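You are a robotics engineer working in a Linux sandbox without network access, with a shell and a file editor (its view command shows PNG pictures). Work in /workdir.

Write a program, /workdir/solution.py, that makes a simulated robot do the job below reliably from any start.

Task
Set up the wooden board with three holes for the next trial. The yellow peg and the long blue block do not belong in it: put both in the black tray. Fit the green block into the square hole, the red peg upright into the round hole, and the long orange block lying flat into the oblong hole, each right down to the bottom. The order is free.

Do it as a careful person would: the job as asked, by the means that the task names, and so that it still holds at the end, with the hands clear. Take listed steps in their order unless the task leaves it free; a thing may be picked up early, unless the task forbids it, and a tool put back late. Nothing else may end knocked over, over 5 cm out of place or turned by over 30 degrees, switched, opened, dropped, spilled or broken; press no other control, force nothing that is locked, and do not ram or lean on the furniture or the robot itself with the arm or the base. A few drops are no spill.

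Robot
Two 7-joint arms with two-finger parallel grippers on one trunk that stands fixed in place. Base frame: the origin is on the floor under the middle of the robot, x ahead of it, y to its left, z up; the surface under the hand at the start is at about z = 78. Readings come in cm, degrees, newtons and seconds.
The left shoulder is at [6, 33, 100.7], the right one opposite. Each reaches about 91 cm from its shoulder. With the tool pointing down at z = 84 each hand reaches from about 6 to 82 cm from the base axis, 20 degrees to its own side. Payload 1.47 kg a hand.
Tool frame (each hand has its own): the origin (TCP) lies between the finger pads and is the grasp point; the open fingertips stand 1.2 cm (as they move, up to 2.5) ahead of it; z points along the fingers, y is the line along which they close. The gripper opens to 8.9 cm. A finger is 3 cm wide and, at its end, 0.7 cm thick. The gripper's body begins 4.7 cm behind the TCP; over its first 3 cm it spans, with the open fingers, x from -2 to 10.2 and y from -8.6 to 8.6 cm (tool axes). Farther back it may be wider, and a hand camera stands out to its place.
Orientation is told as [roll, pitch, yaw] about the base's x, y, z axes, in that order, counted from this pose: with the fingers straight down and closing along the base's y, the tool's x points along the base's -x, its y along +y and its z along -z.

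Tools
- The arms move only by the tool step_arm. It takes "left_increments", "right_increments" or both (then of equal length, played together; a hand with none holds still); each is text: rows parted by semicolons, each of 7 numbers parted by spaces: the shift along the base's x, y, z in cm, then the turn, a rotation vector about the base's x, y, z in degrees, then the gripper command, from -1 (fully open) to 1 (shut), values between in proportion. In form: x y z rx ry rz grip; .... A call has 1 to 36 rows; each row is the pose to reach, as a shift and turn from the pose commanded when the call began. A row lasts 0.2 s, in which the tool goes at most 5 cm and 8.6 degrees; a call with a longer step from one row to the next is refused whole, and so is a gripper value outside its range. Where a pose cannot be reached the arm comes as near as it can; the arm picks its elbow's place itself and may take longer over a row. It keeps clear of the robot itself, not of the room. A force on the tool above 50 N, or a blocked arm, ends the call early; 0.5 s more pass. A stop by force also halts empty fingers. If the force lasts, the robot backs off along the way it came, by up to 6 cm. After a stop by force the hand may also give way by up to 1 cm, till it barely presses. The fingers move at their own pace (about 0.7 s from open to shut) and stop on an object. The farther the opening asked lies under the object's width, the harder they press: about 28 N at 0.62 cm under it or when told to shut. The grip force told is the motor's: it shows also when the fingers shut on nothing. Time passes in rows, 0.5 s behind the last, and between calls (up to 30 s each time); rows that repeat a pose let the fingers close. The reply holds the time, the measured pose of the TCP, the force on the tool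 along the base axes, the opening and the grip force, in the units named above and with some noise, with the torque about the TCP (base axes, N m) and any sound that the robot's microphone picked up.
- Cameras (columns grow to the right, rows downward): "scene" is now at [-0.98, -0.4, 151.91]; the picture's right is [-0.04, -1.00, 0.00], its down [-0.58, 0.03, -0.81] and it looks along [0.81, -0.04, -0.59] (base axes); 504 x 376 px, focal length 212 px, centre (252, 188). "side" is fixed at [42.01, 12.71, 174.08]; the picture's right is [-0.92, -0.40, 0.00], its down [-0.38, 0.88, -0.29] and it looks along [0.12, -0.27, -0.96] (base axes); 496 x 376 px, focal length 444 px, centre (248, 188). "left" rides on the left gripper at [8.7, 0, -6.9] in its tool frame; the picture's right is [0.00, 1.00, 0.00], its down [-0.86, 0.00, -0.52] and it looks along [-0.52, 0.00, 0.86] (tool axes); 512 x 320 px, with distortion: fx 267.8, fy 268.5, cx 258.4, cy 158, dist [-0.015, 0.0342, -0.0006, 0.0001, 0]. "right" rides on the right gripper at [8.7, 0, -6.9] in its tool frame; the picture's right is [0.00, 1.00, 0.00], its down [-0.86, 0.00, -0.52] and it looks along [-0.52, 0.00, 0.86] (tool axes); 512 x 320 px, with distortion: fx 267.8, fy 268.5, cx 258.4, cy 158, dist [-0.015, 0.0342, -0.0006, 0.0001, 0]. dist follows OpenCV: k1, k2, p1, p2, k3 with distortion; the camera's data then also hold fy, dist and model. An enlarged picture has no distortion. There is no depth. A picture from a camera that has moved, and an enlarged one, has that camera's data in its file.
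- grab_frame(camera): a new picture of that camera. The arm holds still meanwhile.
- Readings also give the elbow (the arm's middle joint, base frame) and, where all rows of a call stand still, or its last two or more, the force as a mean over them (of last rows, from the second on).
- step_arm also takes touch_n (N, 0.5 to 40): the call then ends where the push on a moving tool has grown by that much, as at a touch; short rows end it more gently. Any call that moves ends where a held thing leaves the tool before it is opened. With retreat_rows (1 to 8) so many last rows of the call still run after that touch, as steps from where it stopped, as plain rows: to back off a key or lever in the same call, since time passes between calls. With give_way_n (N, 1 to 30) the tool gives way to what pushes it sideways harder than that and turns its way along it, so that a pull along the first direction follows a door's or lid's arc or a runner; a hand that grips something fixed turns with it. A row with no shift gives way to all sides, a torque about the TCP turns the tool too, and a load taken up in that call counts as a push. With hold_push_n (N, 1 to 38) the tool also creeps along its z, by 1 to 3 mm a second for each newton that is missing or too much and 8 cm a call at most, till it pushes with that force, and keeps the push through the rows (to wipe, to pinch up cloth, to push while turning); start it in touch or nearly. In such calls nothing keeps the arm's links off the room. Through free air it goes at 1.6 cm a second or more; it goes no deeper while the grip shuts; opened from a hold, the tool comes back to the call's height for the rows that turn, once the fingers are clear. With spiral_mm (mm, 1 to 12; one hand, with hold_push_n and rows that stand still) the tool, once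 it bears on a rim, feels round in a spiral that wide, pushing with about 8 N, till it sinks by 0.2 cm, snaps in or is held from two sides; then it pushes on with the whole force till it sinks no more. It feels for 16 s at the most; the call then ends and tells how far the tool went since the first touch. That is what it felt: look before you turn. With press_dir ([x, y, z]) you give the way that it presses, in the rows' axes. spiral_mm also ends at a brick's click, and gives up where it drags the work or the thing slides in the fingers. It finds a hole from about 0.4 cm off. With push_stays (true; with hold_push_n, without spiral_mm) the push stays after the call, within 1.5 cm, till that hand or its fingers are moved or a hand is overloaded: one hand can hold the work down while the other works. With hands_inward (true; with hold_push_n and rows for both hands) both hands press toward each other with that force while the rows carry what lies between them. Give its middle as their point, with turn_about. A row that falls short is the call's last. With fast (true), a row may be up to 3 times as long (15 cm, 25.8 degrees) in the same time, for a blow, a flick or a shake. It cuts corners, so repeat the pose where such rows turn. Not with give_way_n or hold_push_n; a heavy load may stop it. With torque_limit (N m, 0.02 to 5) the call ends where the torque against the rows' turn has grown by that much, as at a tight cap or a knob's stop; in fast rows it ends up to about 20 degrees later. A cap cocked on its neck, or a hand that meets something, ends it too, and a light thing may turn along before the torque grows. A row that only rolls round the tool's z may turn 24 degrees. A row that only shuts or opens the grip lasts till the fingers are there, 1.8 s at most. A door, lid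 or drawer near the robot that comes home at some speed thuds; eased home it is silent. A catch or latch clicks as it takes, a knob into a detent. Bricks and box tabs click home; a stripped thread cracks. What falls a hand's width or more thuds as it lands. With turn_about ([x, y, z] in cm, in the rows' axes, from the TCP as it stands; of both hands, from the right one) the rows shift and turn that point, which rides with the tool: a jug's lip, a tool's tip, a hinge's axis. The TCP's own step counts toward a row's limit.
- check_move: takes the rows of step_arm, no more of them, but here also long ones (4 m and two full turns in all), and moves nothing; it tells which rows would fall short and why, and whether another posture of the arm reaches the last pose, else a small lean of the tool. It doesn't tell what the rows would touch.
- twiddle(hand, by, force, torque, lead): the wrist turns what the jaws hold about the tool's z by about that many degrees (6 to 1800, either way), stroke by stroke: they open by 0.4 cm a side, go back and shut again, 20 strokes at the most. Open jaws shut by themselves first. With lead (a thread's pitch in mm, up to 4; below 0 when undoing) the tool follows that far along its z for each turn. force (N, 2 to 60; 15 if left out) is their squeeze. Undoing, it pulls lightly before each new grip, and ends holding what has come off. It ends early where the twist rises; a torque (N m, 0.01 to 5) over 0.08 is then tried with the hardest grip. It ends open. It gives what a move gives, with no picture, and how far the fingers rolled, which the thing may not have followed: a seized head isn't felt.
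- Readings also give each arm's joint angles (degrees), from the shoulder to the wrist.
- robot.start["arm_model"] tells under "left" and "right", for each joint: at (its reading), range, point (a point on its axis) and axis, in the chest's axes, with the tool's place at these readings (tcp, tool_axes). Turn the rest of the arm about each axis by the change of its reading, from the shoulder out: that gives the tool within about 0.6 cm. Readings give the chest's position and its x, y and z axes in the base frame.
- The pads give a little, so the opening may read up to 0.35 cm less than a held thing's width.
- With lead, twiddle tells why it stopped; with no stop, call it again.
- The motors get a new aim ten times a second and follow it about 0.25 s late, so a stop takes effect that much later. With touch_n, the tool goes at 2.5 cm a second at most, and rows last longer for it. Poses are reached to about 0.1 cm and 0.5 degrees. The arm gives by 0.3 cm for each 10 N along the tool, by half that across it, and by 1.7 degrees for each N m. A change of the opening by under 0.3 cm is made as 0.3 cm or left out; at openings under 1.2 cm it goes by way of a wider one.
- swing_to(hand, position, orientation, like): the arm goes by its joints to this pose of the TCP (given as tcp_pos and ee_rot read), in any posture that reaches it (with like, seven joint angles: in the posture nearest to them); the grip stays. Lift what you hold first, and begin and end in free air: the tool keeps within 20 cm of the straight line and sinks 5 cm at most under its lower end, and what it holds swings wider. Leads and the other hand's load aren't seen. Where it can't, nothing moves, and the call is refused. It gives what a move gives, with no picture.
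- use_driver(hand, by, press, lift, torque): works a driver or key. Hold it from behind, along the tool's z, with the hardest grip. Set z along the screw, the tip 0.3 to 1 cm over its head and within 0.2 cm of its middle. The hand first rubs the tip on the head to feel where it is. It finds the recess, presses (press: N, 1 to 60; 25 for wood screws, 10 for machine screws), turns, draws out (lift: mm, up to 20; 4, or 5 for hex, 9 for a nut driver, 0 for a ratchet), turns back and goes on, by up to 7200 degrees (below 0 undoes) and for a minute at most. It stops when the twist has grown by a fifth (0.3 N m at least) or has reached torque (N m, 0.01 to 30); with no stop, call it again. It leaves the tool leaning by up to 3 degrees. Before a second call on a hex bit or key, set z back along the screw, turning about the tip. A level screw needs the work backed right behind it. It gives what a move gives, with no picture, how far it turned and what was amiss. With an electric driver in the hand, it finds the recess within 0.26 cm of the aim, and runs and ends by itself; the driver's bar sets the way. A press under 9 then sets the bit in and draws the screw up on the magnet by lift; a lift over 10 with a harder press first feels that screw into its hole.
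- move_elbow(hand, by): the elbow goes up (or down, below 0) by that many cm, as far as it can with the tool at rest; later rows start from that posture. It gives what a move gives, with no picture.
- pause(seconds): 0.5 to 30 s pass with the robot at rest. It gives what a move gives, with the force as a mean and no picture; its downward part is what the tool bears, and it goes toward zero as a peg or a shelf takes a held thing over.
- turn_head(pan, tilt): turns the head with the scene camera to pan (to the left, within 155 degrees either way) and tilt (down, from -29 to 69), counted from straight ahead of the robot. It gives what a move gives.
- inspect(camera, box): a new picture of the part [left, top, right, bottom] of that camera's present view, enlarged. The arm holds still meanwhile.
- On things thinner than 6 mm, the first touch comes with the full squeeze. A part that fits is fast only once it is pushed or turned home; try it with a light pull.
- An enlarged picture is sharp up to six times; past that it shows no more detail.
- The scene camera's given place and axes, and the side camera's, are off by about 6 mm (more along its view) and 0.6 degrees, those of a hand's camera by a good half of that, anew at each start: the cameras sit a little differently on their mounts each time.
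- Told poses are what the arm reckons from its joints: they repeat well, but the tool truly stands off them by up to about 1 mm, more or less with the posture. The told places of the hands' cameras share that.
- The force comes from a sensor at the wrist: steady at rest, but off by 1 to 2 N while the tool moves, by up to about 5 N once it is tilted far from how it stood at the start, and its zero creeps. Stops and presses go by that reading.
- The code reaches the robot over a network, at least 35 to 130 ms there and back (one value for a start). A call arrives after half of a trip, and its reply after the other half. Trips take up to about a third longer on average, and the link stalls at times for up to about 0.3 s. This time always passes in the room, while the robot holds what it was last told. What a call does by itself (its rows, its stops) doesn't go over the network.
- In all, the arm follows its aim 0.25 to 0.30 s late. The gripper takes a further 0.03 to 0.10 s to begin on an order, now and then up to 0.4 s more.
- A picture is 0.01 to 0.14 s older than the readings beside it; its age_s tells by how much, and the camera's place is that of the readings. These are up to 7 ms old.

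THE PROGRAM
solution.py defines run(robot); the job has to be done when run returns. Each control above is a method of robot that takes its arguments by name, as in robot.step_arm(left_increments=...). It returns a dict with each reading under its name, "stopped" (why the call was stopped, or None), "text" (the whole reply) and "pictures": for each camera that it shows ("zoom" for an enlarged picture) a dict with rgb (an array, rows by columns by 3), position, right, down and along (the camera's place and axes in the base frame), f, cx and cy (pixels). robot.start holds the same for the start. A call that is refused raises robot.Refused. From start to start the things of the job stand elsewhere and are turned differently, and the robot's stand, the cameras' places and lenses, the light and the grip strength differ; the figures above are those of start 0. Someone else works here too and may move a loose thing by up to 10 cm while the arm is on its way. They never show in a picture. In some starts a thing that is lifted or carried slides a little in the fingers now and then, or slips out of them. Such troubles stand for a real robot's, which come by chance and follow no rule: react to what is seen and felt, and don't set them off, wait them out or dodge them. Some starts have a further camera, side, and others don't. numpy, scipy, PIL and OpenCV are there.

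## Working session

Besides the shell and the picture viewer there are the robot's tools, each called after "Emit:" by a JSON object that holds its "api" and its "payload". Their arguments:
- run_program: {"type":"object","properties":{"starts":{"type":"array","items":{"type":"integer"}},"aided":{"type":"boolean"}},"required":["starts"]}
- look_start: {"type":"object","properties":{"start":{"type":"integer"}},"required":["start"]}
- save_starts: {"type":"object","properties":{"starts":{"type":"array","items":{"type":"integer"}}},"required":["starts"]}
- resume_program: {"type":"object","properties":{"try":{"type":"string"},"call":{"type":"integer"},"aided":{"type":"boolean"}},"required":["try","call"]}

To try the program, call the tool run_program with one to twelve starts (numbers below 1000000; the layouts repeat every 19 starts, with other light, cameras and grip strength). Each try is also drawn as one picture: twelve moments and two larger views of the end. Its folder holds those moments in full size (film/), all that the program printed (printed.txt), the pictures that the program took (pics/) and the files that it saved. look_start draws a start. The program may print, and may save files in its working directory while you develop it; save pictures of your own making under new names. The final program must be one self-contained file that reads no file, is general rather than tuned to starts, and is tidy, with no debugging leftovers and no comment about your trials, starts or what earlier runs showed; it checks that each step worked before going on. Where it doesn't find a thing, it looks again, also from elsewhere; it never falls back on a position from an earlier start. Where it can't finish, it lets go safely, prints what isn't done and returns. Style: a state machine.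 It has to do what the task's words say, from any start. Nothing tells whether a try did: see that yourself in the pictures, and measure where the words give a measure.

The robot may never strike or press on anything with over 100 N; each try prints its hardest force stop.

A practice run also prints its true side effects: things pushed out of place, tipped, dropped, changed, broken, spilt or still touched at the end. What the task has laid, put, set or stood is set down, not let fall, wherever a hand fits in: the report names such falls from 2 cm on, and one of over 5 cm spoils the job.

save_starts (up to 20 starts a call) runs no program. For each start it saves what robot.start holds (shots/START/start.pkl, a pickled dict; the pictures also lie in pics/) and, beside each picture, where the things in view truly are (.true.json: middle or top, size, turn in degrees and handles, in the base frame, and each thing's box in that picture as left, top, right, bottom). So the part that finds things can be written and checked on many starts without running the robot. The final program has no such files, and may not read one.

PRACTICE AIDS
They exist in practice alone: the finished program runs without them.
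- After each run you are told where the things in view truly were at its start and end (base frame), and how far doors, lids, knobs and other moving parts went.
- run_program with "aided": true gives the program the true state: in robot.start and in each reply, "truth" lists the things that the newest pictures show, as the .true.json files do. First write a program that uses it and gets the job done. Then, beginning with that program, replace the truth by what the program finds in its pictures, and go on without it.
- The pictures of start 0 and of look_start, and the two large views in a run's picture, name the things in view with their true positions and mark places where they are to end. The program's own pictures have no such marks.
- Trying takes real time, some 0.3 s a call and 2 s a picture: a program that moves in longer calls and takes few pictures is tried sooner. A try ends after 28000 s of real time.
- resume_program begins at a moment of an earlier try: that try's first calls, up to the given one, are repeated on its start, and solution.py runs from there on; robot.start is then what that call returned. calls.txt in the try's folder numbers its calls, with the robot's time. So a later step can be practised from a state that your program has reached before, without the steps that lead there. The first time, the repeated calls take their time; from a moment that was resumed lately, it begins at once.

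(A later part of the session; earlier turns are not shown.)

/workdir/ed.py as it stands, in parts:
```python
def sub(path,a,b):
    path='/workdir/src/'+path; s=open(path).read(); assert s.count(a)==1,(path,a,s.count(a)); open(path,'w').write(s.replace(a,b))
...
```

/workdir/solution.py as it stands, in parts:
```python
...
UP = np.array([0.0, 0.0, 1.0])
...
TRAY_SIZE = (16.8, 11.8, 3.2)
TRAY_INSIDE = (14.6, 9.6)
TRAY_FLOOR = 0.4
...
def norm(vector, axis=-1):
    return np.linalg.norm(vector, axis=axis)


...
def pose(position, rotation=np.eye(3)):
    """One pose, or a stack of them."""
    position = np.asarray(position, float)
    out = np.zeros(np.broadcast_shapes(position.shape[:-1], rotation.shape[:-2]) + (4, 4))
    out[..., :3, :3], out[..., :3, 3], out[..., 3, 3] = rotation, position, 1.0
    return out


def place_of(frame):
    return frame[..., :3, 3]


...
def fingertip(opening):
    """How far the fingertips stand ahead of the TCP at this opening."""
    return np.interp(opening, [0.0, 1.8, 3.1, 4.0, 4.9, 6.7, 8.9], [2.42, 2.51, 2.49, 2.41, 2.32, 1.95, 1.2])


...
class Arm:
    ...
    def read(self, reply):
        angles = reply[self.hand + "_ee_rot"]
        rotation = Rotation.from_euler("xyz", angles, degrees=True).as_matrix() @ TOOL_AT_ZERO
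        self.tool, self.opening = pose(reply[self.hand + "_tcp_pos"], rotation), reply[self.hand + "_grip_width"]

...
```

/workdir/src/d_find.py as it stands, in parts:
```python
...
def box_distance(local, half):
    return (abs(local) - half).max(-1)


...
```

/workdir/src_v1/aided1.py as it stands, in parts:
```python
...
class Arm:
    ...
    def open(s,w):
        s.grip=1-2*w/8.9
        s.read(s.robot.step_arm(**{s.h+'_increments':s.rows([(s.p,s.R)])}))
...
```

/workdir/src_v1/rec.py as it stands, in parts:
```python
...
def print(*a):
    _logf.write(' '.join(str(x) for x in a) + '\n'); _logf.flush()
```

```bash
cd /workdir && sed -n 820,1180p solution.py
```

```text
class Fault(Exception):
    """A move was stopped, or fell short."""


class Slip(Exception):
    """The held piece has left the fingers."""


def pointing(twist, lean=np.zeros(3)):
    """The tool's axes with the fingers down and the camera toward `twist`, then leaned."""
    return turn(lean) @ yawed(np.add(twist, 180.0)) @ TOOL_AT_ZERO


def leaning(toward, angle):
    """The rotation vector that swings the fingertips toward a heading."""
    return np.cross(heading(toward), UP) * angle


def attitude(tool):
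    """The twist and the lean of a tool pose (or of many), as `pointing` takes them."""
    forward = tool[..., :3, 2]
    lean = unit(np.cross(-UP, forward)) * angle_between(-UP, forward)[..., None]
    return bearing(np.einsum("...ji,...j->...i", turn(lean), tool[..., :3, 0])), lean


def zoom_box(picture, middle, zoom):
    """The part of a camera's view, about a pixel, that fills the picture at this zoom."""
    size = np.array(np.shape(picture["rgb"])[1::-1])
    half = size / 2 / max(zoom, 1.0)
    middle = np.clip(middle, half, size - half)
    return [int(round(edge)) for edge in (*(middle - half), *(middle + half))]


class Arm:
    """One arm with its gripper and its hand camera."""

    def __init__(self, robot, hand):
        self.robot, self.hand, self.side = robot, hand, SIDES[hand]
        self.shoulder = np.array([6.0, 33.0 * self.side, 100.7])
        self.asked_opening, self.width, self.loaded, self.parked = WIDE_OPEN, PIECE_WIDTH, False, False
        self.mount, self.calibrated = np.zeros(6), False
        self.read(robot.start)

    def read(self, reply):
        angles = reply[self.hand + "_ee_rot"]
        rotation = Rotation.from_euler("xyz", angles, degrees=True).as_matrix() @ TOOL_AT_ZERO
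        self.tool, self.opening = pose(reply[self.hand + "_tcp_pos"], rotation), reply[self.hand + "_grip_width"]

    # What the arm can reach.

    def azimuth(self, point):
        return bearing(point - self.shoulder)

    def distance(self, point):
        return norm((point - self.shoulder)[:2])

    def stretch(self, tool):
        """How far the wrist joint is from the shoulder at this tool pose (or at each of many)."""
        forward = tool[..., :3, 2]
        reach = place_of(tool) - 24.7 * forward - self.shoulder
        return norm(reach - 7.6 * unit(reach - forward * (reach * forward).sum(-1, keepdims=True)))

    def wrist_twist(self, tool):
        return wrap(attitude(tool)[0] - self.azimuth(place_of(tool)))

    def strain(self, tools):
        """A cost for tool poses near the limits of the arm, and infinite beyond them."""
        stretch, twist = self.stretch(tools), abs(self.wrist_twist(tools))
        cost = 2.0 * ramp(stretch, FULL_STRETCH - 2.5, FULL_STRETCH) ** 2 + (twist / 120.0) ** 2
        return np.where((stretch > FULL_STRETCH) | (twist > MOST_TWIST), np.inf, cost)

    def can_follow(self, path):
        reply = self.robot.check_move(**self.rows(path))
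        return "every row is in reach" in reply["text"].lower()

    # Moves.

    def rows(self, path):
        grip = 1 - 2 * self.asked_opening / WIDE_OPEN
        rows = np.hstack([place_of(path) - place_of(self.tool), turn_vector(axes_of(path) @ axes_of(self.tool).T)])
        return {self.hand + "_increments": ";".join(" ".join(f"{v:.3f}" for v in (*row, grip)) for row in rows)}

    def path(self, goal, step=4.0):
        """Poses on the straight way to a goal, along which the wrist turns within its range."""
        ends = np.array([self.tool, goal])
        twists, leans = self.azimuth(place_of(ends)) + self.wrist_twist(ends), attitude(ends)[1]
        length, swing = norm(place_of(goal) - place_of(self.tool)), abs(twists[1] - twists[0]) + norm(leans[1] - leans[0])
        count = 1 + int(1.25 * max(length / step, swing / 7.5))
        share = np.arange(1, count + 1) / count
        share = (share + share ** 2 * (3 - 2 * share)) / 2
        blend = np.stack([1 - share, share], 1)
        return pose(blend @ place_of(ends), pointing(blend @ twists, blend @ leans))

    def follow(self, path, **guards):
        """Moves through these poses, and tells whether one of the guards ended the move."""
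        self.parked = False
        for start in range(0, len(path), 36):
            reply = self.robot.step_arm(**self.rows(path[start:start + 36]), **guards)
            self.read(reply)
            if self.loaded and (not self.grips() or "left the tool" in (reply["stopped"] or "")):
                raise Slip
            if reply["stopped"] and not guards:
                raise Fault(reply["stopped"])
            if reply["stopped"]:
                return True
        return False

    def is_at(self, goal, slack=0.4):
        turned = norm(turn_vector(axes_of(goal) @ axes_of(self.tool).T))
        return norm(place_of(goal) - place_of(self.tool)) < slack and turned < 6 * slack

    def move(self, goal, step=4.0):
        self.follow(self.path(goal, step))

    def feel_toward(self, goal):
        """Moves gently, and tells whether something was touched on the way."""
        return self.follow(self.path(goal, 0.3), touch_n=4.0)

    def rise(self):
        """Goes up to where the empty hand is clear of everything on the table."""
        if place_of(self.tool)[2] < TRAVEL_Z - 1:
            self.move(shifted(self.tool, (TRAVEL_Z - place_of(self.tool)[2]) * UP))

    def swing(self, goal):
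        """Goes by the joints, into the posture with the elbow up."""
        like = [-self.side * self.azimuth(place_of(goal)), 15, 0, 110, 0, 80, self.side * self.wrist_twist(goal)]
        angles = Rotation.from_matrix(axes_of(goal) @ TOOL_AT_ZERO).as_euler("xyz", degrees=True)
        self.read(self.robot.swing_to(hand=self.hand, position=place_of(goal).tolist(),
                                      orientation=angles.tolist(), like=[float(angle) for angle in like]))
        self.parked = False

    def travel(self, goal):
        """Goes to a pose high over the table: straight if that works, else by the joints."""
        if self.loaded or (norm(place_of(goal) - place_of(self.tool)) < 40 and self.can_follow(self.path(goal)[-36:])):
            return self.move(goal)
        try:
            self.swing(goal)
        except self.robot.Refused:
            self.move(goal)

    def park(self):
        """Goes out to the side, where it hides nothing and leaves room for the other arm."""
        if not self.parked:
            self.rise()
            spot = np.array([38.0, 60.0 * self.side, 108.0])
            goal = pose(spot, pointing(self.azimuth(spot)))
            try:
                self.swing(goal)
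            except self.robot.Refused:
                self.move(goal)
            self.parked = True

    def set_opening(self, opening):
        if opening != self.asked_opening:
            self.asked_opening, self.loaded = opening, False
            self.follow(self.tool[None])

    def grips(self):
        return abs(self.opening - self.width) < 0.45

    # Pictures.

    def view(self, zoom=1.0, middle=(256, 160)):
        box = zoom_box(self.robot.start["pictures"][self.hand], middle, zoom)
        picture = self.robot.inspect(camera=self.hand, box=box)["pictures"]["zoom"]
        return View(picture, self.tool, self.opening, self.mount)

    def look_at(self, target, twist=0.0, pitch=0.0, distance=17.0, zoom=1.0):
        """A view of a point from above, with the wrist twisted so far; the tool leans if the point is far."""
        outward = self.azimuth(target)
        aim = np.array([1.5 if self.loaded else -2.5, 0.0, distance])
        for lean in range(0, 60, 4):
            rotation = turn(leaning(outward, lean)) @ pointing(outward + twist, leaning(outward + twist, pitch))
            goal = pose(target - rotation @ aim, rotation)
            goal[2, 3] = max(goal[2, 3], TRAVEL_Z + (4.0 if self.loaded else -1.0))
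            if self.stretch(goal) < FULL_STRETCH - 2:
                break
        self.travel(goal)
        return self.view(zoom, (256, 130))

    def look_around(self, target, zoom=1.0):
        """Two views of a point, from both sides."""
        first = 50.0 if self.wrist_twist(self.tool) > 0 else -50.0
        return [self.look_at(target, twist, zoom=zoom) for twist in (first, -first)]


# ------------------------------------------------------------------ planning

PITCHES = (-42.0, -15.0, 0.0, 8.0, 16.0, 24.0, 32.0, 40.0, 48.0)
REACHES = (1.1, 0.7, 0.3, -0.1, -0.4)
CARRY_HEIGHT = 4.6
FACES_DOWN = turn([[0, 0, 0], [180, 0, 0], [90, 0, 0], [-90, 0, 0], [0, 90, 0], [0, -90, 0]])

# `tool` is the pose to close at, `grip` the piece's pose in that tool, `target` where it can be taken.
Grasp = collections.namedtuple("Grasp", "cost tool grip target")


def filled(box, spacing=1.5):
    return grid(*(np.linspace(low, high, 1 + int(np.ceil(abs(high - low) / spacing))) for low, high in box))


@functools.lru_cache
def gripper_points(width, spare=0.0):
    """Points all over fingers, body and camera, in the tool frame, for a grip this wide with room to spare."""
    boxes = finger_boxes(width + spare)
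    fingers = [filled(box) for box in boxes[:2] + boxes[3:5]] + [filled(box, 3.0) for box in boxes[2::3]]
    body = (((-2.0, 10.2), (-2.5, 2.5), (-7.7, -4.7)), ((-3.8, 3.8), (-6.5, 6.5), (-10.7, -7.7)))
    return np.vstack([np.vstack(fingers) + (fingertip(width) - fingertip(width + spare)) * UP]
                     + [filled(box, 3.0) for box in body])


def span(name, grip):
    """The width of a piece between the pads."""
    return SHAPES[name].size[2] if abs(grip[1, 2]) > 0.9 else PIECE_WIDTH


def piece_points(shape):
    return np.vstack([shape.corners(), shape.skin[:, :3]])


def tightness(room, wanted):
    """A cost for less room than is wanted, and infinite for none."""
    return np.where(room < 0.03, np.inf, 3.0 * ramp(-room, -wanted, 0.0) ** 2)


def pitch_of(tools):
    """By how much the tool is swung about its closing line, camera upward."""
    return np.degrees(np.arctan2(tools[..., 2, 0], -tools[..., 2, 2]))


def free_spots(scene, name, near):
    """A few bare places in reach of both hands, to set a piece down for a new grip."""
    spots = grid(np.arange(36.0, 61.0, 4.0), steps(24.0, 4.0), [scene.table_z])
    disc = np.vstack([np.insert(circle(size), 2, 1.5, axis=1) for size in (3.0, 8.0, 13.0)])
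    cost = (10.0 * clutter(spots[:, None] + disc, scene.overview).mean(1) + norm(spots - near) / 25.0
            + tightness(scene.room(spots[:, None] + disc, [name], doubt=1.5), 1.4))
    return spots[np.argsort(cost)[:6]]


def resting_poses(scene, name, target, near):
    """The poses that a piece may be given on the board, in the tray or on the table, with their costs."""
    shape = SHAPES[name]
    rotations = (yawed(np.arange(0.0, 360.0, 15.0))[:, None] @ FACES_DOWN).reshape(-1, 3, 3)
    if target != "table":
        rotations = axes_of(scene.known[target]) @ rotations
    if target == "board":
        frames = pose(place_of(scene.seat(name)), rotations[scene.is_set_like_seat(name, rotations, 0.1)])
        return frames, np.zeros(len(frames))
    heights = shape.half_extents(rotations)[:, 2]
    if target == "tray":
        spots = carried(scene.known["tray"], grid([-3.6, 3.6], steps(1.0, 1.0), [TRAY_FLOOR - TRAY_SIZE[2] / 2]))
        costs = np.zeros(len(rotations))
    else:
        spots = free_spots(scene, name, near)
        wanted = shape.half_extents(axes_of(scene.seat(name)))[2] if name in HOLES else heights
        costs = 6.0 * (abs(heights - wanted) > 0.5)
    return pose(spots[:, None] + np.outer(heights, UP), rotations).reshape(-1, 4, 4), np.tile(costs, len(spots))


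def best_placing(arm, scene, name, grip, target, resting, start, give=1.1):
    """The cost and the tool's pose to set a held piece down.

    The fingers may meet the board when the piece is still `give` short of the bottom of its hole."""
    frames, costs = resting
    tools = frames @ inverse(grip)
    pitch, (lowest, highest) = pitch_of(tools), ((-25.0, 48.0) if target == "board" else (-52.0, 56.0))
    use = (abs(tools[:, 2, 1]) < 0.3) & (pitch > lowest) & (pitch < highest)
    frames, tools, costs = frames[use], tools[use], costs[use] + abs(pitch[use]) / 60.0
    if not use.any():
        return np.inf, None
    costs += (np.maximum(arm.strain(tools), arm.strain(shifted(tools, CARRY_HEIGHT * UP)))
              + norm(place_of(tools) - place_of(start)) / 30.0
              + abs(wrap(attitude(tools)[0] - attitude(start)[0])) / 150.0)
    points = carried(shifted(tools, (give if target == "board" else 0.4) * UP), gripper_points(span(name, grip), SPARE))
    costs += tightness(scene.room(points, [name]), 0.6)
    if target == "table":
        costs += low_clutter(scene, points, scene.overview)
    piece = carried(shifted(frames, 1.5 * UP), piece_points(SHAPES[name]))
    costs += tightness(scene.room(piece, [name] + ["board"] * (target == "board")), 2.5 if target == "tray" else 1.0)
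    return costs.min(), tools[costs.argmin()]


def low_clutter(scene, points, views, own=None):
    """A cost for gripper points that come down among things of which only pictures tell."""
    weights = np.interp(points[..., 2] - scene.table_z, [3.2, 4.0, 7.0, 8.0], [1.0, 0.1, 0.1, 0.0])
    return np.minimum((clutter(points, views, own) * weights).sum(-1) / 5.0, 5.0)


def ways_to_hold(shape, piece):
    """Yields the piece's equivalent poses, their closing lines, and where along its length to pinch."""
    is_long, upright = shape.size[2] > PIECE_WIDTH, abs(piece[2, 2]) > 0.7
    if not shape.is_round:
        spins = yawed(np.arange(0.0, 360.0, 90.0))
    elif abs(piece[2, 2]) > 0.95:
        spins = yawed(np.arange(0.0, 360.0, 15.0))
    else:
        spins = yawed(bearing(piece[2, :3]) + np.array([0.0, 180.0]))
    frames = piece @ pose(np.zeros(3), spins)
    frames = frames[abs(frames[:, 2, 1]) < 0.75]
    for offset in [0.0] if not is_long else [1.4 * np.sign(piece[2, 2])] if upright else [-1.4, 0.0, 1.4]:
        yield frames, frames[:, :3, 1], offset
    if abs(piece[2, 2]) < 0.75:
        frames = frames[0] @ pose(np.zeros(3), FACES_DOWN[:2])
        yield frames, frames[:, :3, 2], 0.0


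def grasp_options(arm, scene, name, views):
    """Yields, for each kind of grip, its costs, tool poses and grips along all closing lines."""
    shape, piece = SHAPES[name], scene.known[name]
    own, lying = carried(piece, shape.corners()), abs(piece[2, 2]) <= 0.7
    for (frames, closing, offset), pitch, reach in itertools.product(ways_to_hold(shape, piece), PITCHES, REACHES):
        level = unit(np.cross(UP, closing))
        rotations = turn(closing * pitch) @ np.stack([level, closing, np.cross(level, closing)], -1)
        width = span(name, rotations[0].T @ axes_of(frames[0]))
        tools = pose(place_of(piece) + offset * piece[:3, 2] + (reach - fingertip(width)) * rotations[..., 2], rotations)
        overlap = reach * np.cos(np.radians(pitch)) + 1.5 * abs(np.sin(np.radians(pitch)))
        if shape.is_round and lying and overlap < 0.6:
            continue
        points = carried(tools, gripper_points(width, SPARE))
        costs = (np.maximum(arm.strain(tools), arm.strain(shifted(tools, 8.0 * UP)))
                 + tightness(scene.room(points, [name]), 0.6)
                 + low_clutter(scene, points + (0.3 - reach) * rotations[:, None, :, 2], views, own)
                 + abs(pitch) / 30.0 + 0.6 * (REACHES[0] - reach) + 4.0 * max(0.3 - overlap, 0.0)
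                 + 0.7 * abs(offset) * lying + 3.0 * abs(closing[:, 2]) + (width - PIECE_WIDTH))
        yield costs, tools, np.array([inverse(tool) @ frame for tool, frame in zip(tools, frames)])


def plan_grasp(arm, scene, name, views, failed):
    """The best grasp from which the piece can go to its place, or else to a spot for a new grip; or None."""
    options = []
    for costs, tools, grips in grasp_options(arm, scene, name, views):
        for tool in failed:
            costs += 4.0 * (norm(place_of(tools) - place_of(tool)) < 3.0) * (abs(tools[:, :3, 1] @ tool[:3, 1]) > 0.9)
        options += [(costs[k], tools[k], grips[k]) for k in np.argsort(costs)[:3] if np.isfinite(costs[k])]
    best = Grasp(np.inf, None, None, None)
    for target, detour in ((HOLDER[name], 0.0), ("table", 8.0)):
        resting = resting_poses(scene, name, target, place_of(scene.known[name]))
        for cost, tool, grip in sorted(options, key=lambda option: option[0]):
            if cost + detour > best.cost:
                break
            cost += detour + best_placing(arm, scene, name, grip, target, resting, tool)[0]
            if cost < best.cost:
                best = Grasp(cost, tool, grip, target)
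    return best if np.isfinite(best.cost) else None


def carrying_path(arm, scene, name, grip, goal):
    """A low way, over whatever stands on it, from the tool's pose to above a goal."""
    points = np.vstack([gripper_points(arm.width), carried(grip, piece_points(SHAPES[name]))])
    path = np.array([arm.tool, *arm.path(goal, 2.5)])
    path[:, 2, 3] += scene.table_z + CARRY_HEIGHT - carried(path, points)[..., 2].min(1)
    for _ in range(12):
        path[:, 2, 3] += 0.5 * (scene.room(carried(path, points), [name], doubt=1.0) < 0.8)
    apart = np.maximum(abs(np.subtract.outer(*[np.arange(len(path))] * 2)) - 1, 0)
    path[:, 2, 3] = (path[:, 2, 3] - 1.5 * apart).max(1)
    return np.vstack([arm.path(path[0], 2.0), path[1:]])


# ------------------------------------------------------------------- the job
```

```bash
cd /workdir && sed -n 1180,1533p solution.py
```

```text
MOST_STEPS = 400
MOST_SURVEYS = 3
MOST_GRASPS = 10
MOST_RETAKES = 4
MOST_FAULTS = 10
HEAD_AIMS = (((-27, 51), (0, 51), (27, 51)), ((-42, 47), (-14, 44), (14, 44), (42, 47), (-16, 62), (16, 62)))
# Twist, pitch and distance of the views from which a hand camera is calibrated.
CALIBRATION_VIEWS = ((-90.0, 0.0, 17.0), (-30.0, 0.0, 11.0), (20.0, 25.0, 22.0), (90.0, 0.0, 17.0))
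LABELS = {"yellow": "yellow peg into the tray", "blue": "blue block into the tray",
          "orange": "orange block into the oblong hole", "green": "green block into the square hole",
          "red": "red peg into the round hole"}


class Job:
    """The state machine. Each state is a method that returns the next state, or None at the end."""

    def __init__(self, robot):
        self.robot, self.scene = robot, Scene()
        self.arms = [Arm(robot, hand) for hand in SIDES]
        self.done, self.given_up, self.checked, self.doubted = set(), set(), set(), set()
        self.surveys, self.grasps, self.retakes = (collections.Counter() for _ in range(3))
        self.failed_grasps, self.failed_hands = [], collections.defaultdict(list)
        # The arm at work, the thing it is after, and how that thing is held and where it goes.
        self.arm = self.name = self.views = self.grip = self.target = self.goal = None
        self.rounds = self.misses = self.faults = 0

    def run(self):
        state = self.choose
        for _ in range(MOST_STEPS):
            try:
                state = state()
            except Slip:
                state = self.lost
            except (Fault, self.robot.Refused, np.linalg.LinAlgError):
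                self.faults += 1
                state = self.recover if self.faults <= MOST_FAULTS else None
            if state is None:
                break
        self.finish()

    # Finding out how things stand.

    def choose(self):
        """Picks what to look at or to move next, and the arm for it."""
        scene = self.scene
        self.given_up |= {name for name in PIECES if HOLDER[name] in self.given_up or self.grasps[name] >= MOST_GRASPS}
        waiting = [name for name in PIECES if name not in self.done | self.given_up]
        due = [holder for holder in HOLDERS if holder not in self.checked | self.given_up
               and (holder in scene.unsure or holder not in scene.known or not waiting)]
        if "board" in self.given_up or not due + waiting:
            return None
        self.name = (due + waiting)[0]
        if not scene.leads[self.name]:
            return self.survey
        self.arm = min(self.arms, key=self.effort)
        for arm in self.arms:
            if arm is not self.arm:
                arm.park()
        if not self.arm.calibrated:
            self.name = "board"
            return self.calibrate if scene.leads["board"] else self.survey
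        return self.check if self.name in HOLDERS else self.locate

    def doubt(self, holders):
        """Makes these holders due for a look at once, and the others before the end."""
        self.scene.unsure.update(holder for holder in holders if holder in HOLDERS)
        self.checked.clear()

    def effort(self, arm):
        """How far an arm would have to reach for the present thing, less a bonus for being at work."""
        spots = [self.scene.leads[self.name][0]]
        if self.name in HOLDERS:
            return arm.distance(spots[0]) - 20.0 * (arm is self.arm)
        spots.append(place_of(self.scene.seat(self.name) if self.name in HOLES else self.scene.known["tray"]))
        reach = max(arm.distance(spot) + 8.0 * (spot is spots[0]) for spot in spots)
        return reach - 4.0 * (arm is self.arm) + 25.0 * self.failed_hands[self.name].count(arm)

    def survey(self):
        """Looks over the whole table with the head, for leads to all that is missing."""
        scene = self.scene
        self.surveys[self.name] += 1
        if self.surveys[self.name] > MOST_SURVEYS:
            self.given_up.add(self.name)
            return self.choose
        for arm in self.arms:
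            arm.park()
        scene.overview = [self.head_view(*aim) for aim in HEAD_AIMS[self.surveys[self.name] > 1]]
        for name in [name for name in (*HOLDERS, *PIECES) if not scene.leads[name]]:
            found = best_first([hit for view in scene.overview for hit in scene.search(SHAPES[name], [view], count=2)])
            found = [frame for quality, frame in found if quality > max(0.15, 0.5 * found[0][0])]
            if found:
                scene.note(name, found[0], sure=False)
            for spot in map(place_of, found):
                if len(scene.leads[name]) < 4 and min(norm(spot - np.array(scene.leads[name]))) > 6.0:
                    scene.leads[name].append(spot)
        if self.surveys[self.name] == MOST_SURVEYS:
            scene.leads[self.name] += list(grid([38.0, 58.0, 78.0], steps(50.0, 20.0), [scene.table_z + 1.5]))
        return self.choose

    def head_view(self, pan, tilt):
        self.robot.turn_head(pan=pan, tilt=tilt)
        wide = self.robot.start["pictures"]["scene"]
        box = zoom_box(wide, (wide["cx"], wide["cy"]), 560.0 / wide["f"])
        return View(self.robot.inspect(camera="scene", box=box)["pictures"]["zoom"])

    def follow_lead(self, views):
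        """Looks for the present thing near its first lead; tells whether it was found in the middle of the views."""
        scene = self.scene
        spot = scene.leads[self.name].pop(0)
        frame = scene.find(self.name, views, around(spot, 12.0))
        if frame is None:
            scene.unsure.add(self.name)
            return False
        central = norm((place_of(frame) - spot)[:2]) < 5.0
        others = scene.leads[self.name]
        scene.note(self.name, frame, sure=central)
        if not central:
            scene.leads[self.name] += others
        return central

    def calibrate(self):
        """Finds how the hand camera really sits, from views all round the board."""
        arm, scene = self.arm, self.scene
        if not self.follow_lead([arm.look_at(scene.leads["board"][0], CALIBRATION_VIEWS[0][0], distance=20.0)]):
            return self.choose
        board = scene.known["board"]
        views = [arm.look_at(place_of(board), *view, zoom=1.15) for view in CALIBRATION_VIEWS]
        boards = [track(SHAPES["board"], board, [view], 1.6, 3.0)[1] for view in views]
        mount, board, misfit = calibrate(views, boards, scene.table_z)
        if misfit > 0.06 or min(agreement(SHAPES["board"], board, [view]) for view in views) < 0.35:
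            raise Fault("the views of the board disagree")
        arm.mount, arm.calibrated = mount, True
        scene.table_z = board[2, 3] - BOARD_SIZE[2] / 2
        scene.note("board", board)
        return self.choose

    def check(self):
        """Looks closely at the board or the tray, and at which pieces are in place there."""
        scene, holder = self.scene, self.name
        views = self.arm.look_around(scene.leads[holder][0], zoom=1.15)
        if not self.follow_lead(views):
            return self.choose
        self.checked.add(holder)
        for name in [name for name in PIECES if HOLDER[name] == holder]:
            middle, reach = (scene.seat(name), 2.0) if name in HOLES else (scene.known["tray"], 8.0)
            frame = scene.find(name, views, around(place_of(middle), reach))
            if frame is not None and scene.is_over(holder, frame):
                scene.note(name, frame)
            self.judge(name, frame)
        return self.choose

    def judge(self, name, frame):
        """Counts a piece as done if it is seen in its place, unless it fell there and is to be set down anew."""
        self.done.discard(name)
        if frame is not None and self.scene.is_in_place(name, frame) and self.retakes[name] <= 0:
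            self.done.add(name)

    def locate(self):
        """Finds the present piece exactly."""
        scene = self.scene
        self.arm.set_opening(WIDE_OPEN)
        spot = scene.leads[self.name][0]
        self.views = self.arm.look_around(spot, zoom=1.3)
        moved = {holder for holder in scene.holders_near(spot, 11.0) if not scene.confirm(holder, self.views)}
        if moved - self.doubted:
            self.doubted |= moved
            self.doubt(moved)
            return self.choose
        if not self.follow_lead(self.views):
            return self.choose
        self.judge(self.name, scene.known[self.name])
        return self.choose if self.name in self.done else self.grasp

    # Moving a piece.

    def grasp(self):
        """Plans a grip, makes sure from right above that the piece is still there, and takes it."""
        arm, scene, name = self.arm, self.scene, self.name
        self.grasps[name] += 1
        self.retakes[name] -= 1
        plan = plan_grasp(arm, scene, name, self.views, self.failed_grasps)
        if plan is None:
            self.failed_hands[name].append(arm)
            return self.choose
        above = shifted(plan.tool, 8.0 * UP)
        arm.travel(above)
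        if not arm.is_at(above) or not arm.can_follow(arm.path(plan.tool)):
            return self.give_way(plan.tool)
        piece = plan.tool @ plan.grip
        quality, piece = track(scene.in_sight(SHAPES[name], piece), piece, [arm.view()], 1.2, 6.0)
        tool = shifted(plan.tool, place_of(piece) - place_of(plan.tool @ plan.grip))
        if quality < LEAST_SCORE or norm(place_of(tool) - place_of(plan.tool)) > 0.6:
            return self.give_way()
        arm.width = span(name, plan.grip)
        arm.set_opening(arm.width + SPARE)
        arm.move(shifted(tool, 4.5 * UP))
        if arm.feel_toward(tool) and not arm.is_at(tool):
            return self.give_way(tool)
        arm.set_opening(0.0)
        if not arm.grips():
            return self.give_way(tool)
        arm.loaded, self.grip, self.target, self.misses = True, plan.grip, plan.target, 0
        return self.carry

    def give_way(self, failed=None):
        """Leaves a grasp that cannot be made as planned."""
        if failed is not None:
            self.failed_grasps.append(failed)
        self.withdraw()
        return self.choose

    def withdraw(self):
        """Takes the hand off whatever it is at, straight up."""
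        arm = self.arm
        arm.set_opening(max(arm.asked_opening, arm.width + SPARE))
        arm.rise()
        arm.set_opening(WIDE_OPEN)

    def plan_placing(self):
        """Sets the goal of the tool; where the piece cannot go to its place as it is held, on a bare spot."""
        arm, scene = self.arm, self.scene
        for target in (self.target, "table"):
            resting = resting_poses(scene, self.name, target, place_of(arm.tool))
            for give in (1.1, 1.3):
                cost, goal = best_placing(arm, scene, self.name, self.grip, target, resting, arm.tool, give)
                if np.isfinite(cost):
                    self.target, self.goal = target, goal
                    return
        raise Fault("no place for the piece")

    def hover(self):
        self.arm.follow(carrying_path(self.arm, self.scene, self.name, self.grip, self.goal))

    def carry(self):
        """Takes the piece, low, to above where it goes."""
        self.plan_placing()
        self.hover()
        self.rounds = 0
        return self.align

    def align(self):
        """Measures the piece in the fingers and the place beneath it, and corrects the aim."""
        arm, scene = self.arm, self.scene
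        view = arm.view()
        quality, grip = find_held(SHAPES[self.name], view, self.grip)
        if quality > LEAST_SCORE:
            self.grip = grip
        if self.target in HOLDERS and not scene.confirm(self.target, [view]) and self.rounds == 0:
            return self.refind
        self.plan_placing()
        self.rounds += 1
        above = shifted(self.goal, (place_of(arm.tool) - place_of(self.goal))[2] * UP)
        if arm.is_at(above, 0.5) or self.rounds > 3:
            arm.move(above)
            return self.lower
        self.hover()
        return self.align

    def refind(self):
        """Looks from higher up for a board or tray that is not seen where it was."""
        arm, scene, holder = self.arm, self.scene, self.target
        spot = place_of(scene.known[holder])
        arm.move(shifted(arm.tool, 5.0 * UP))
        for _ in range(3):
            frame = scene.find(holder, arm.look_around(spot), around(spot, 13.0))
            if frame is None:
                break
            scene.note(holder, frame)
            if norm(place_of(frame) - spot) < 4.0:
                self.plan_placing()
                self.hover()
                self.rounds = 1
                return self.align
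            spot = place_of(frame)
        return self.set_aside

    def set_aside(self):
        """Takes the piece to a bare spot, so that all can be looked at anew."""
        self.doubt([self.target])
        self.target = "table"
        return self.carry

    def shortfall(self):
        """How far above its resting height the held piece is."""
        return (place_of(self.arm.tool) - place_of(self.goal))[2]

    def lower(self):
        """Lowers the piece by touch, and tells from the depth whether it went in."""
        arm = self.arm
        allowed = 0.7
        if self.target == "board":
            overhang = self.scene.table_z + BOARD_SIZE[2] - carried(self.goal, gripper_points(arm.width))[:, 2].min()
            allowed = np.clip(overhang + 0.5, 0.5, HOLE_DEPTH - 0.45)
        touched = arm.feel_toward(shifted(self.goal, -0.7 * UP))
        if self.target == "board" and self.misses > 0 and allowed < self.shortfall() < HOLE_DEPTH + 0.5:
            arm.follow(np.array([arm.tool] * 2), hold_push_n=8.0, spiral_mm=5.0, press_dir=[0.0, 0.0, -1.0])
        if self.shortfall() < allowed or (touched and self.misses > 4):
            return self.release
        self.misses += 1
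        return self.set_aside if self.misses > 2 else self.carry

    def release(self):
        """Lets go and draws back; the piece and its holder are then due for a look."""
        self.scene.note(self.name, self.goal @ self.grip)
        self.doubt([self.target])
        self.doubted.clear()
        self.retakes[self.name] = 0
        self.withdraw()
        return self.choose

    # Troubles, and the end.

    def lost(self):
        """The piece has slipped out: it is looked for beneath the hand."""
        scene = self.scene
        below = np.append(place_of(self.arm.tool @ self.grip)[:2], scene.table_z + 1.5)
        scene.note(self.name, pose(below), sure=False)
        self.doubt(scene.holders_near(below, 16.0))
        self.retakes[self.name] = MOST_RETAKES if HOLDER[self.name] == "tray" else 0
        self.withdraw()
        return self.choose

    def recover(self):
        """After a move that failed: a held piece is set aside or else down, and the hand drawn back."""
        if self.arm is not None and self.arm.loaded and self.target != "table":
            return self.set_aside
        if self.arm is not None:
            self.set_down()
            self.withdraw()
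        self.doubt(HOLDERS)
        return self.choose

    def finish(self):
        """Sets down what is still held, parks the arms and tells what is not done."""
        for self.arm in self.arms:
            for step in (self.set_down, self.withdraw, self.arm.park):
                try:
                    step()
                except (Fault, Slip, self.robot.Refused):
                    print(f"The {self.arm.hand} arm could not be cleared as planned.")
        missing = [LABELS[name] for name in PIECES if name not in self.done]
        print("Not done: " + "; ".join(missing) + "." if missing else "All five pieces are in place.")

    def set_down(self):
        """Lowers a held piece onto whatever is beneath it."""
        arm = self.arm
        if arm.loaded:
            arm.feel_toward(shifted(arm.tool, (self.scene.table_z - place_of(arm.tool @ self.grip)[2]) * UP))
            self.scene.note(self.name, arm.tool @ self.grip, sure=False)


def run(robot):
    Job(robot).run()
```

```bash
cd /workdir && awk 'length>120{print FILENAME": "FNR": "length": "$0}' src/[a-g]_*.py; python - <<'E'
import ast,re
s=open('solution.py').read()
t=ast.parse(s)
names=[]
for n in ast.walk(t):
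    if isinstance(n,(ast.FunctionDef,ast.ClassDef)): names.append(n.name)
for n in t.body:
    if isinstance(n,ast.Assign):
        for tg in n.targets:
            for x in ast.walk(tg):
                if isinstance(x,ast.Name): names.append(x.id)
for n in sorted(set(names)):
    c=len(re.findall(r'\b'+re.escape(n)+r'\b',s))
    if c<2: print('unused',n,c)
for a in sorted(set(re.findall(r'self\.(\w+)',s))):
    c=len(re.findall(r'\.'+a+r'\b',s))
    if c<2: print('attr once',a)
E
python -m pyflakes solution.py 2>&1 | head; grep -n "open(\|truth\|pickle\|print(" solution.py
```

```text
src/d_find.py: 179: 125:         frames = pose(middles[::1 + len(middles) // 250, None], Rotation.from_euler("ZYZ", angles, degrees=True).as_matrix())
src/d_find.py: 231: 127:                 hollow = box_distance(local - (TRAY_FLOOR + TRAY_SIZE[2] / 2) * UP, [*np.divide(TRAY_INSIDE, 2), TRAY_SIZE[2]])
src/e_arm.py: 99: 122:         length, swing = norm(place_of(goal) - place_of(self.tool)), abs(twists[1] - twists[0]) + norm(leans[1] - leans[0])
src/f_plan.py: 131: 121:         tools = pose(place_of(piece) + offset * piece[:3, 2] + (reach - fingertip(width)) * rotations[..., 2], rotations)
attr once calibrate
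attr once check
attr once effort
attr once finish
attr once grasp
attr once head_view
attr once locate
attr once lost
attr once recover
attr once refind
attr once release
attr once rival_score
attr once search_tilted
attr once supports
python3.13: No module named pyflakes
1520:                    print(f"The {self.arm.hand} arm could not be cleared as planned.")
1522:        print("Not done: " + "; ".join(missing) + "." if missing else "All five pieces are in place.")
```

```bash
cd /workdir && cp -r src src_v2 && python - <<'E'
from ed import sub
sub('src/d_find.py','''        frames = pose(middles[::1 + len(middles) // 250, None], Rotation.from_euler("ZYZ", angles, degrees=True).as_matrix())
''','''        rotations = Rotation.from_euler("ZYZ", angles, degrees=True).as_matrix()
        frames = pose(middles[::1 + len(middles) // 250, None], rotations)
''')
sub('src/d_find.py','''                hollow = box_distance(local - (TRAY_FLOOR + TRAY_SIZE[2] / 2) * UP, [*np.divide(TRAY_INSIDE, 2), TRAY_SIZE[2]])
                distance = np.maximum(distance, -hollow)
''','''                hollow = [*np.divide(TRAY_INSIDE, 2), TRAY_SIZE[2]]
                distance = np.maximum(distance, -box_distance(local - (TRAY_FLOOR + TRAY_SIZE[2] / 2) * UP, hollow))
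''')
sub('src/e_arm.py','''        length, swing = norm(place_of(goal) - place_of(self.tool)), abs(twists[1] - twists[0]) + norm(leans[1] - leans[0])
''','''        length = norm(place_of(goal) - place_of(self.tool))
        swing = abs(twists[1] - twists[0]) + norm(leans[1] - leans[0])
''')
sub('src/f_plan.py','''        tools = pose(place_of(piece) + offset * piece[:3, 2] + (reach - fingertip(width)) * rotations[..., 2], rotations)
''','''        pinch = place_of(piece) + offset * piece[:3, 2]
        tools = pose(pinch + (reach - fingertip(width)) * rotations[..., 2], rotations)
''')
E
./build.sh && awk 'length>120' solution.py; python -c "import solution; print('ok')"; tail -5 solution.py
```

```text
1533 solution.py
        frames = pose(middles[::1 + len(middles) // 250, None], Rotation.from_euler("ZYZ", angles, degrees=True).as_matrix())
                hollow = box_distance(local - (TRAY_FLOOR + TRAY_SIZE[2] / 2) * UP, [*np.divide(TRAY_INSIDE, 2), TRAY_SIZE[2]])
        length, swing = norm(place_of(goal) - place_of(self.tool)), abs(twists[1] - twists[0]) + norm(leans[1] - leans[0])
        tools = pose(place_of(piece) + offset * piece[:3, 2] + (reach - fingertip(width)) * rotations[..., 2], rotations)
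ok
            self.scene.note(self.name, arm.tool @ self.grip, sure=False)


def run(robot):
    Job(robot).run()Traceback (most recent call last):
  File "<stdin>", line 2, in <module>
  File "/workdir/ed.py", line 2, in sub
    path='/workdir/src/'+path; s=open(path).read(); assert s.count(a)==1,(path,a,s.count(a)); open(path,'w').write(s.replace(a,b))
                                 ~~~~^^^^^^
FileNotFoundError: [Errno 2] No such file or directory: '/workdir/src/src/d_find.py'
```

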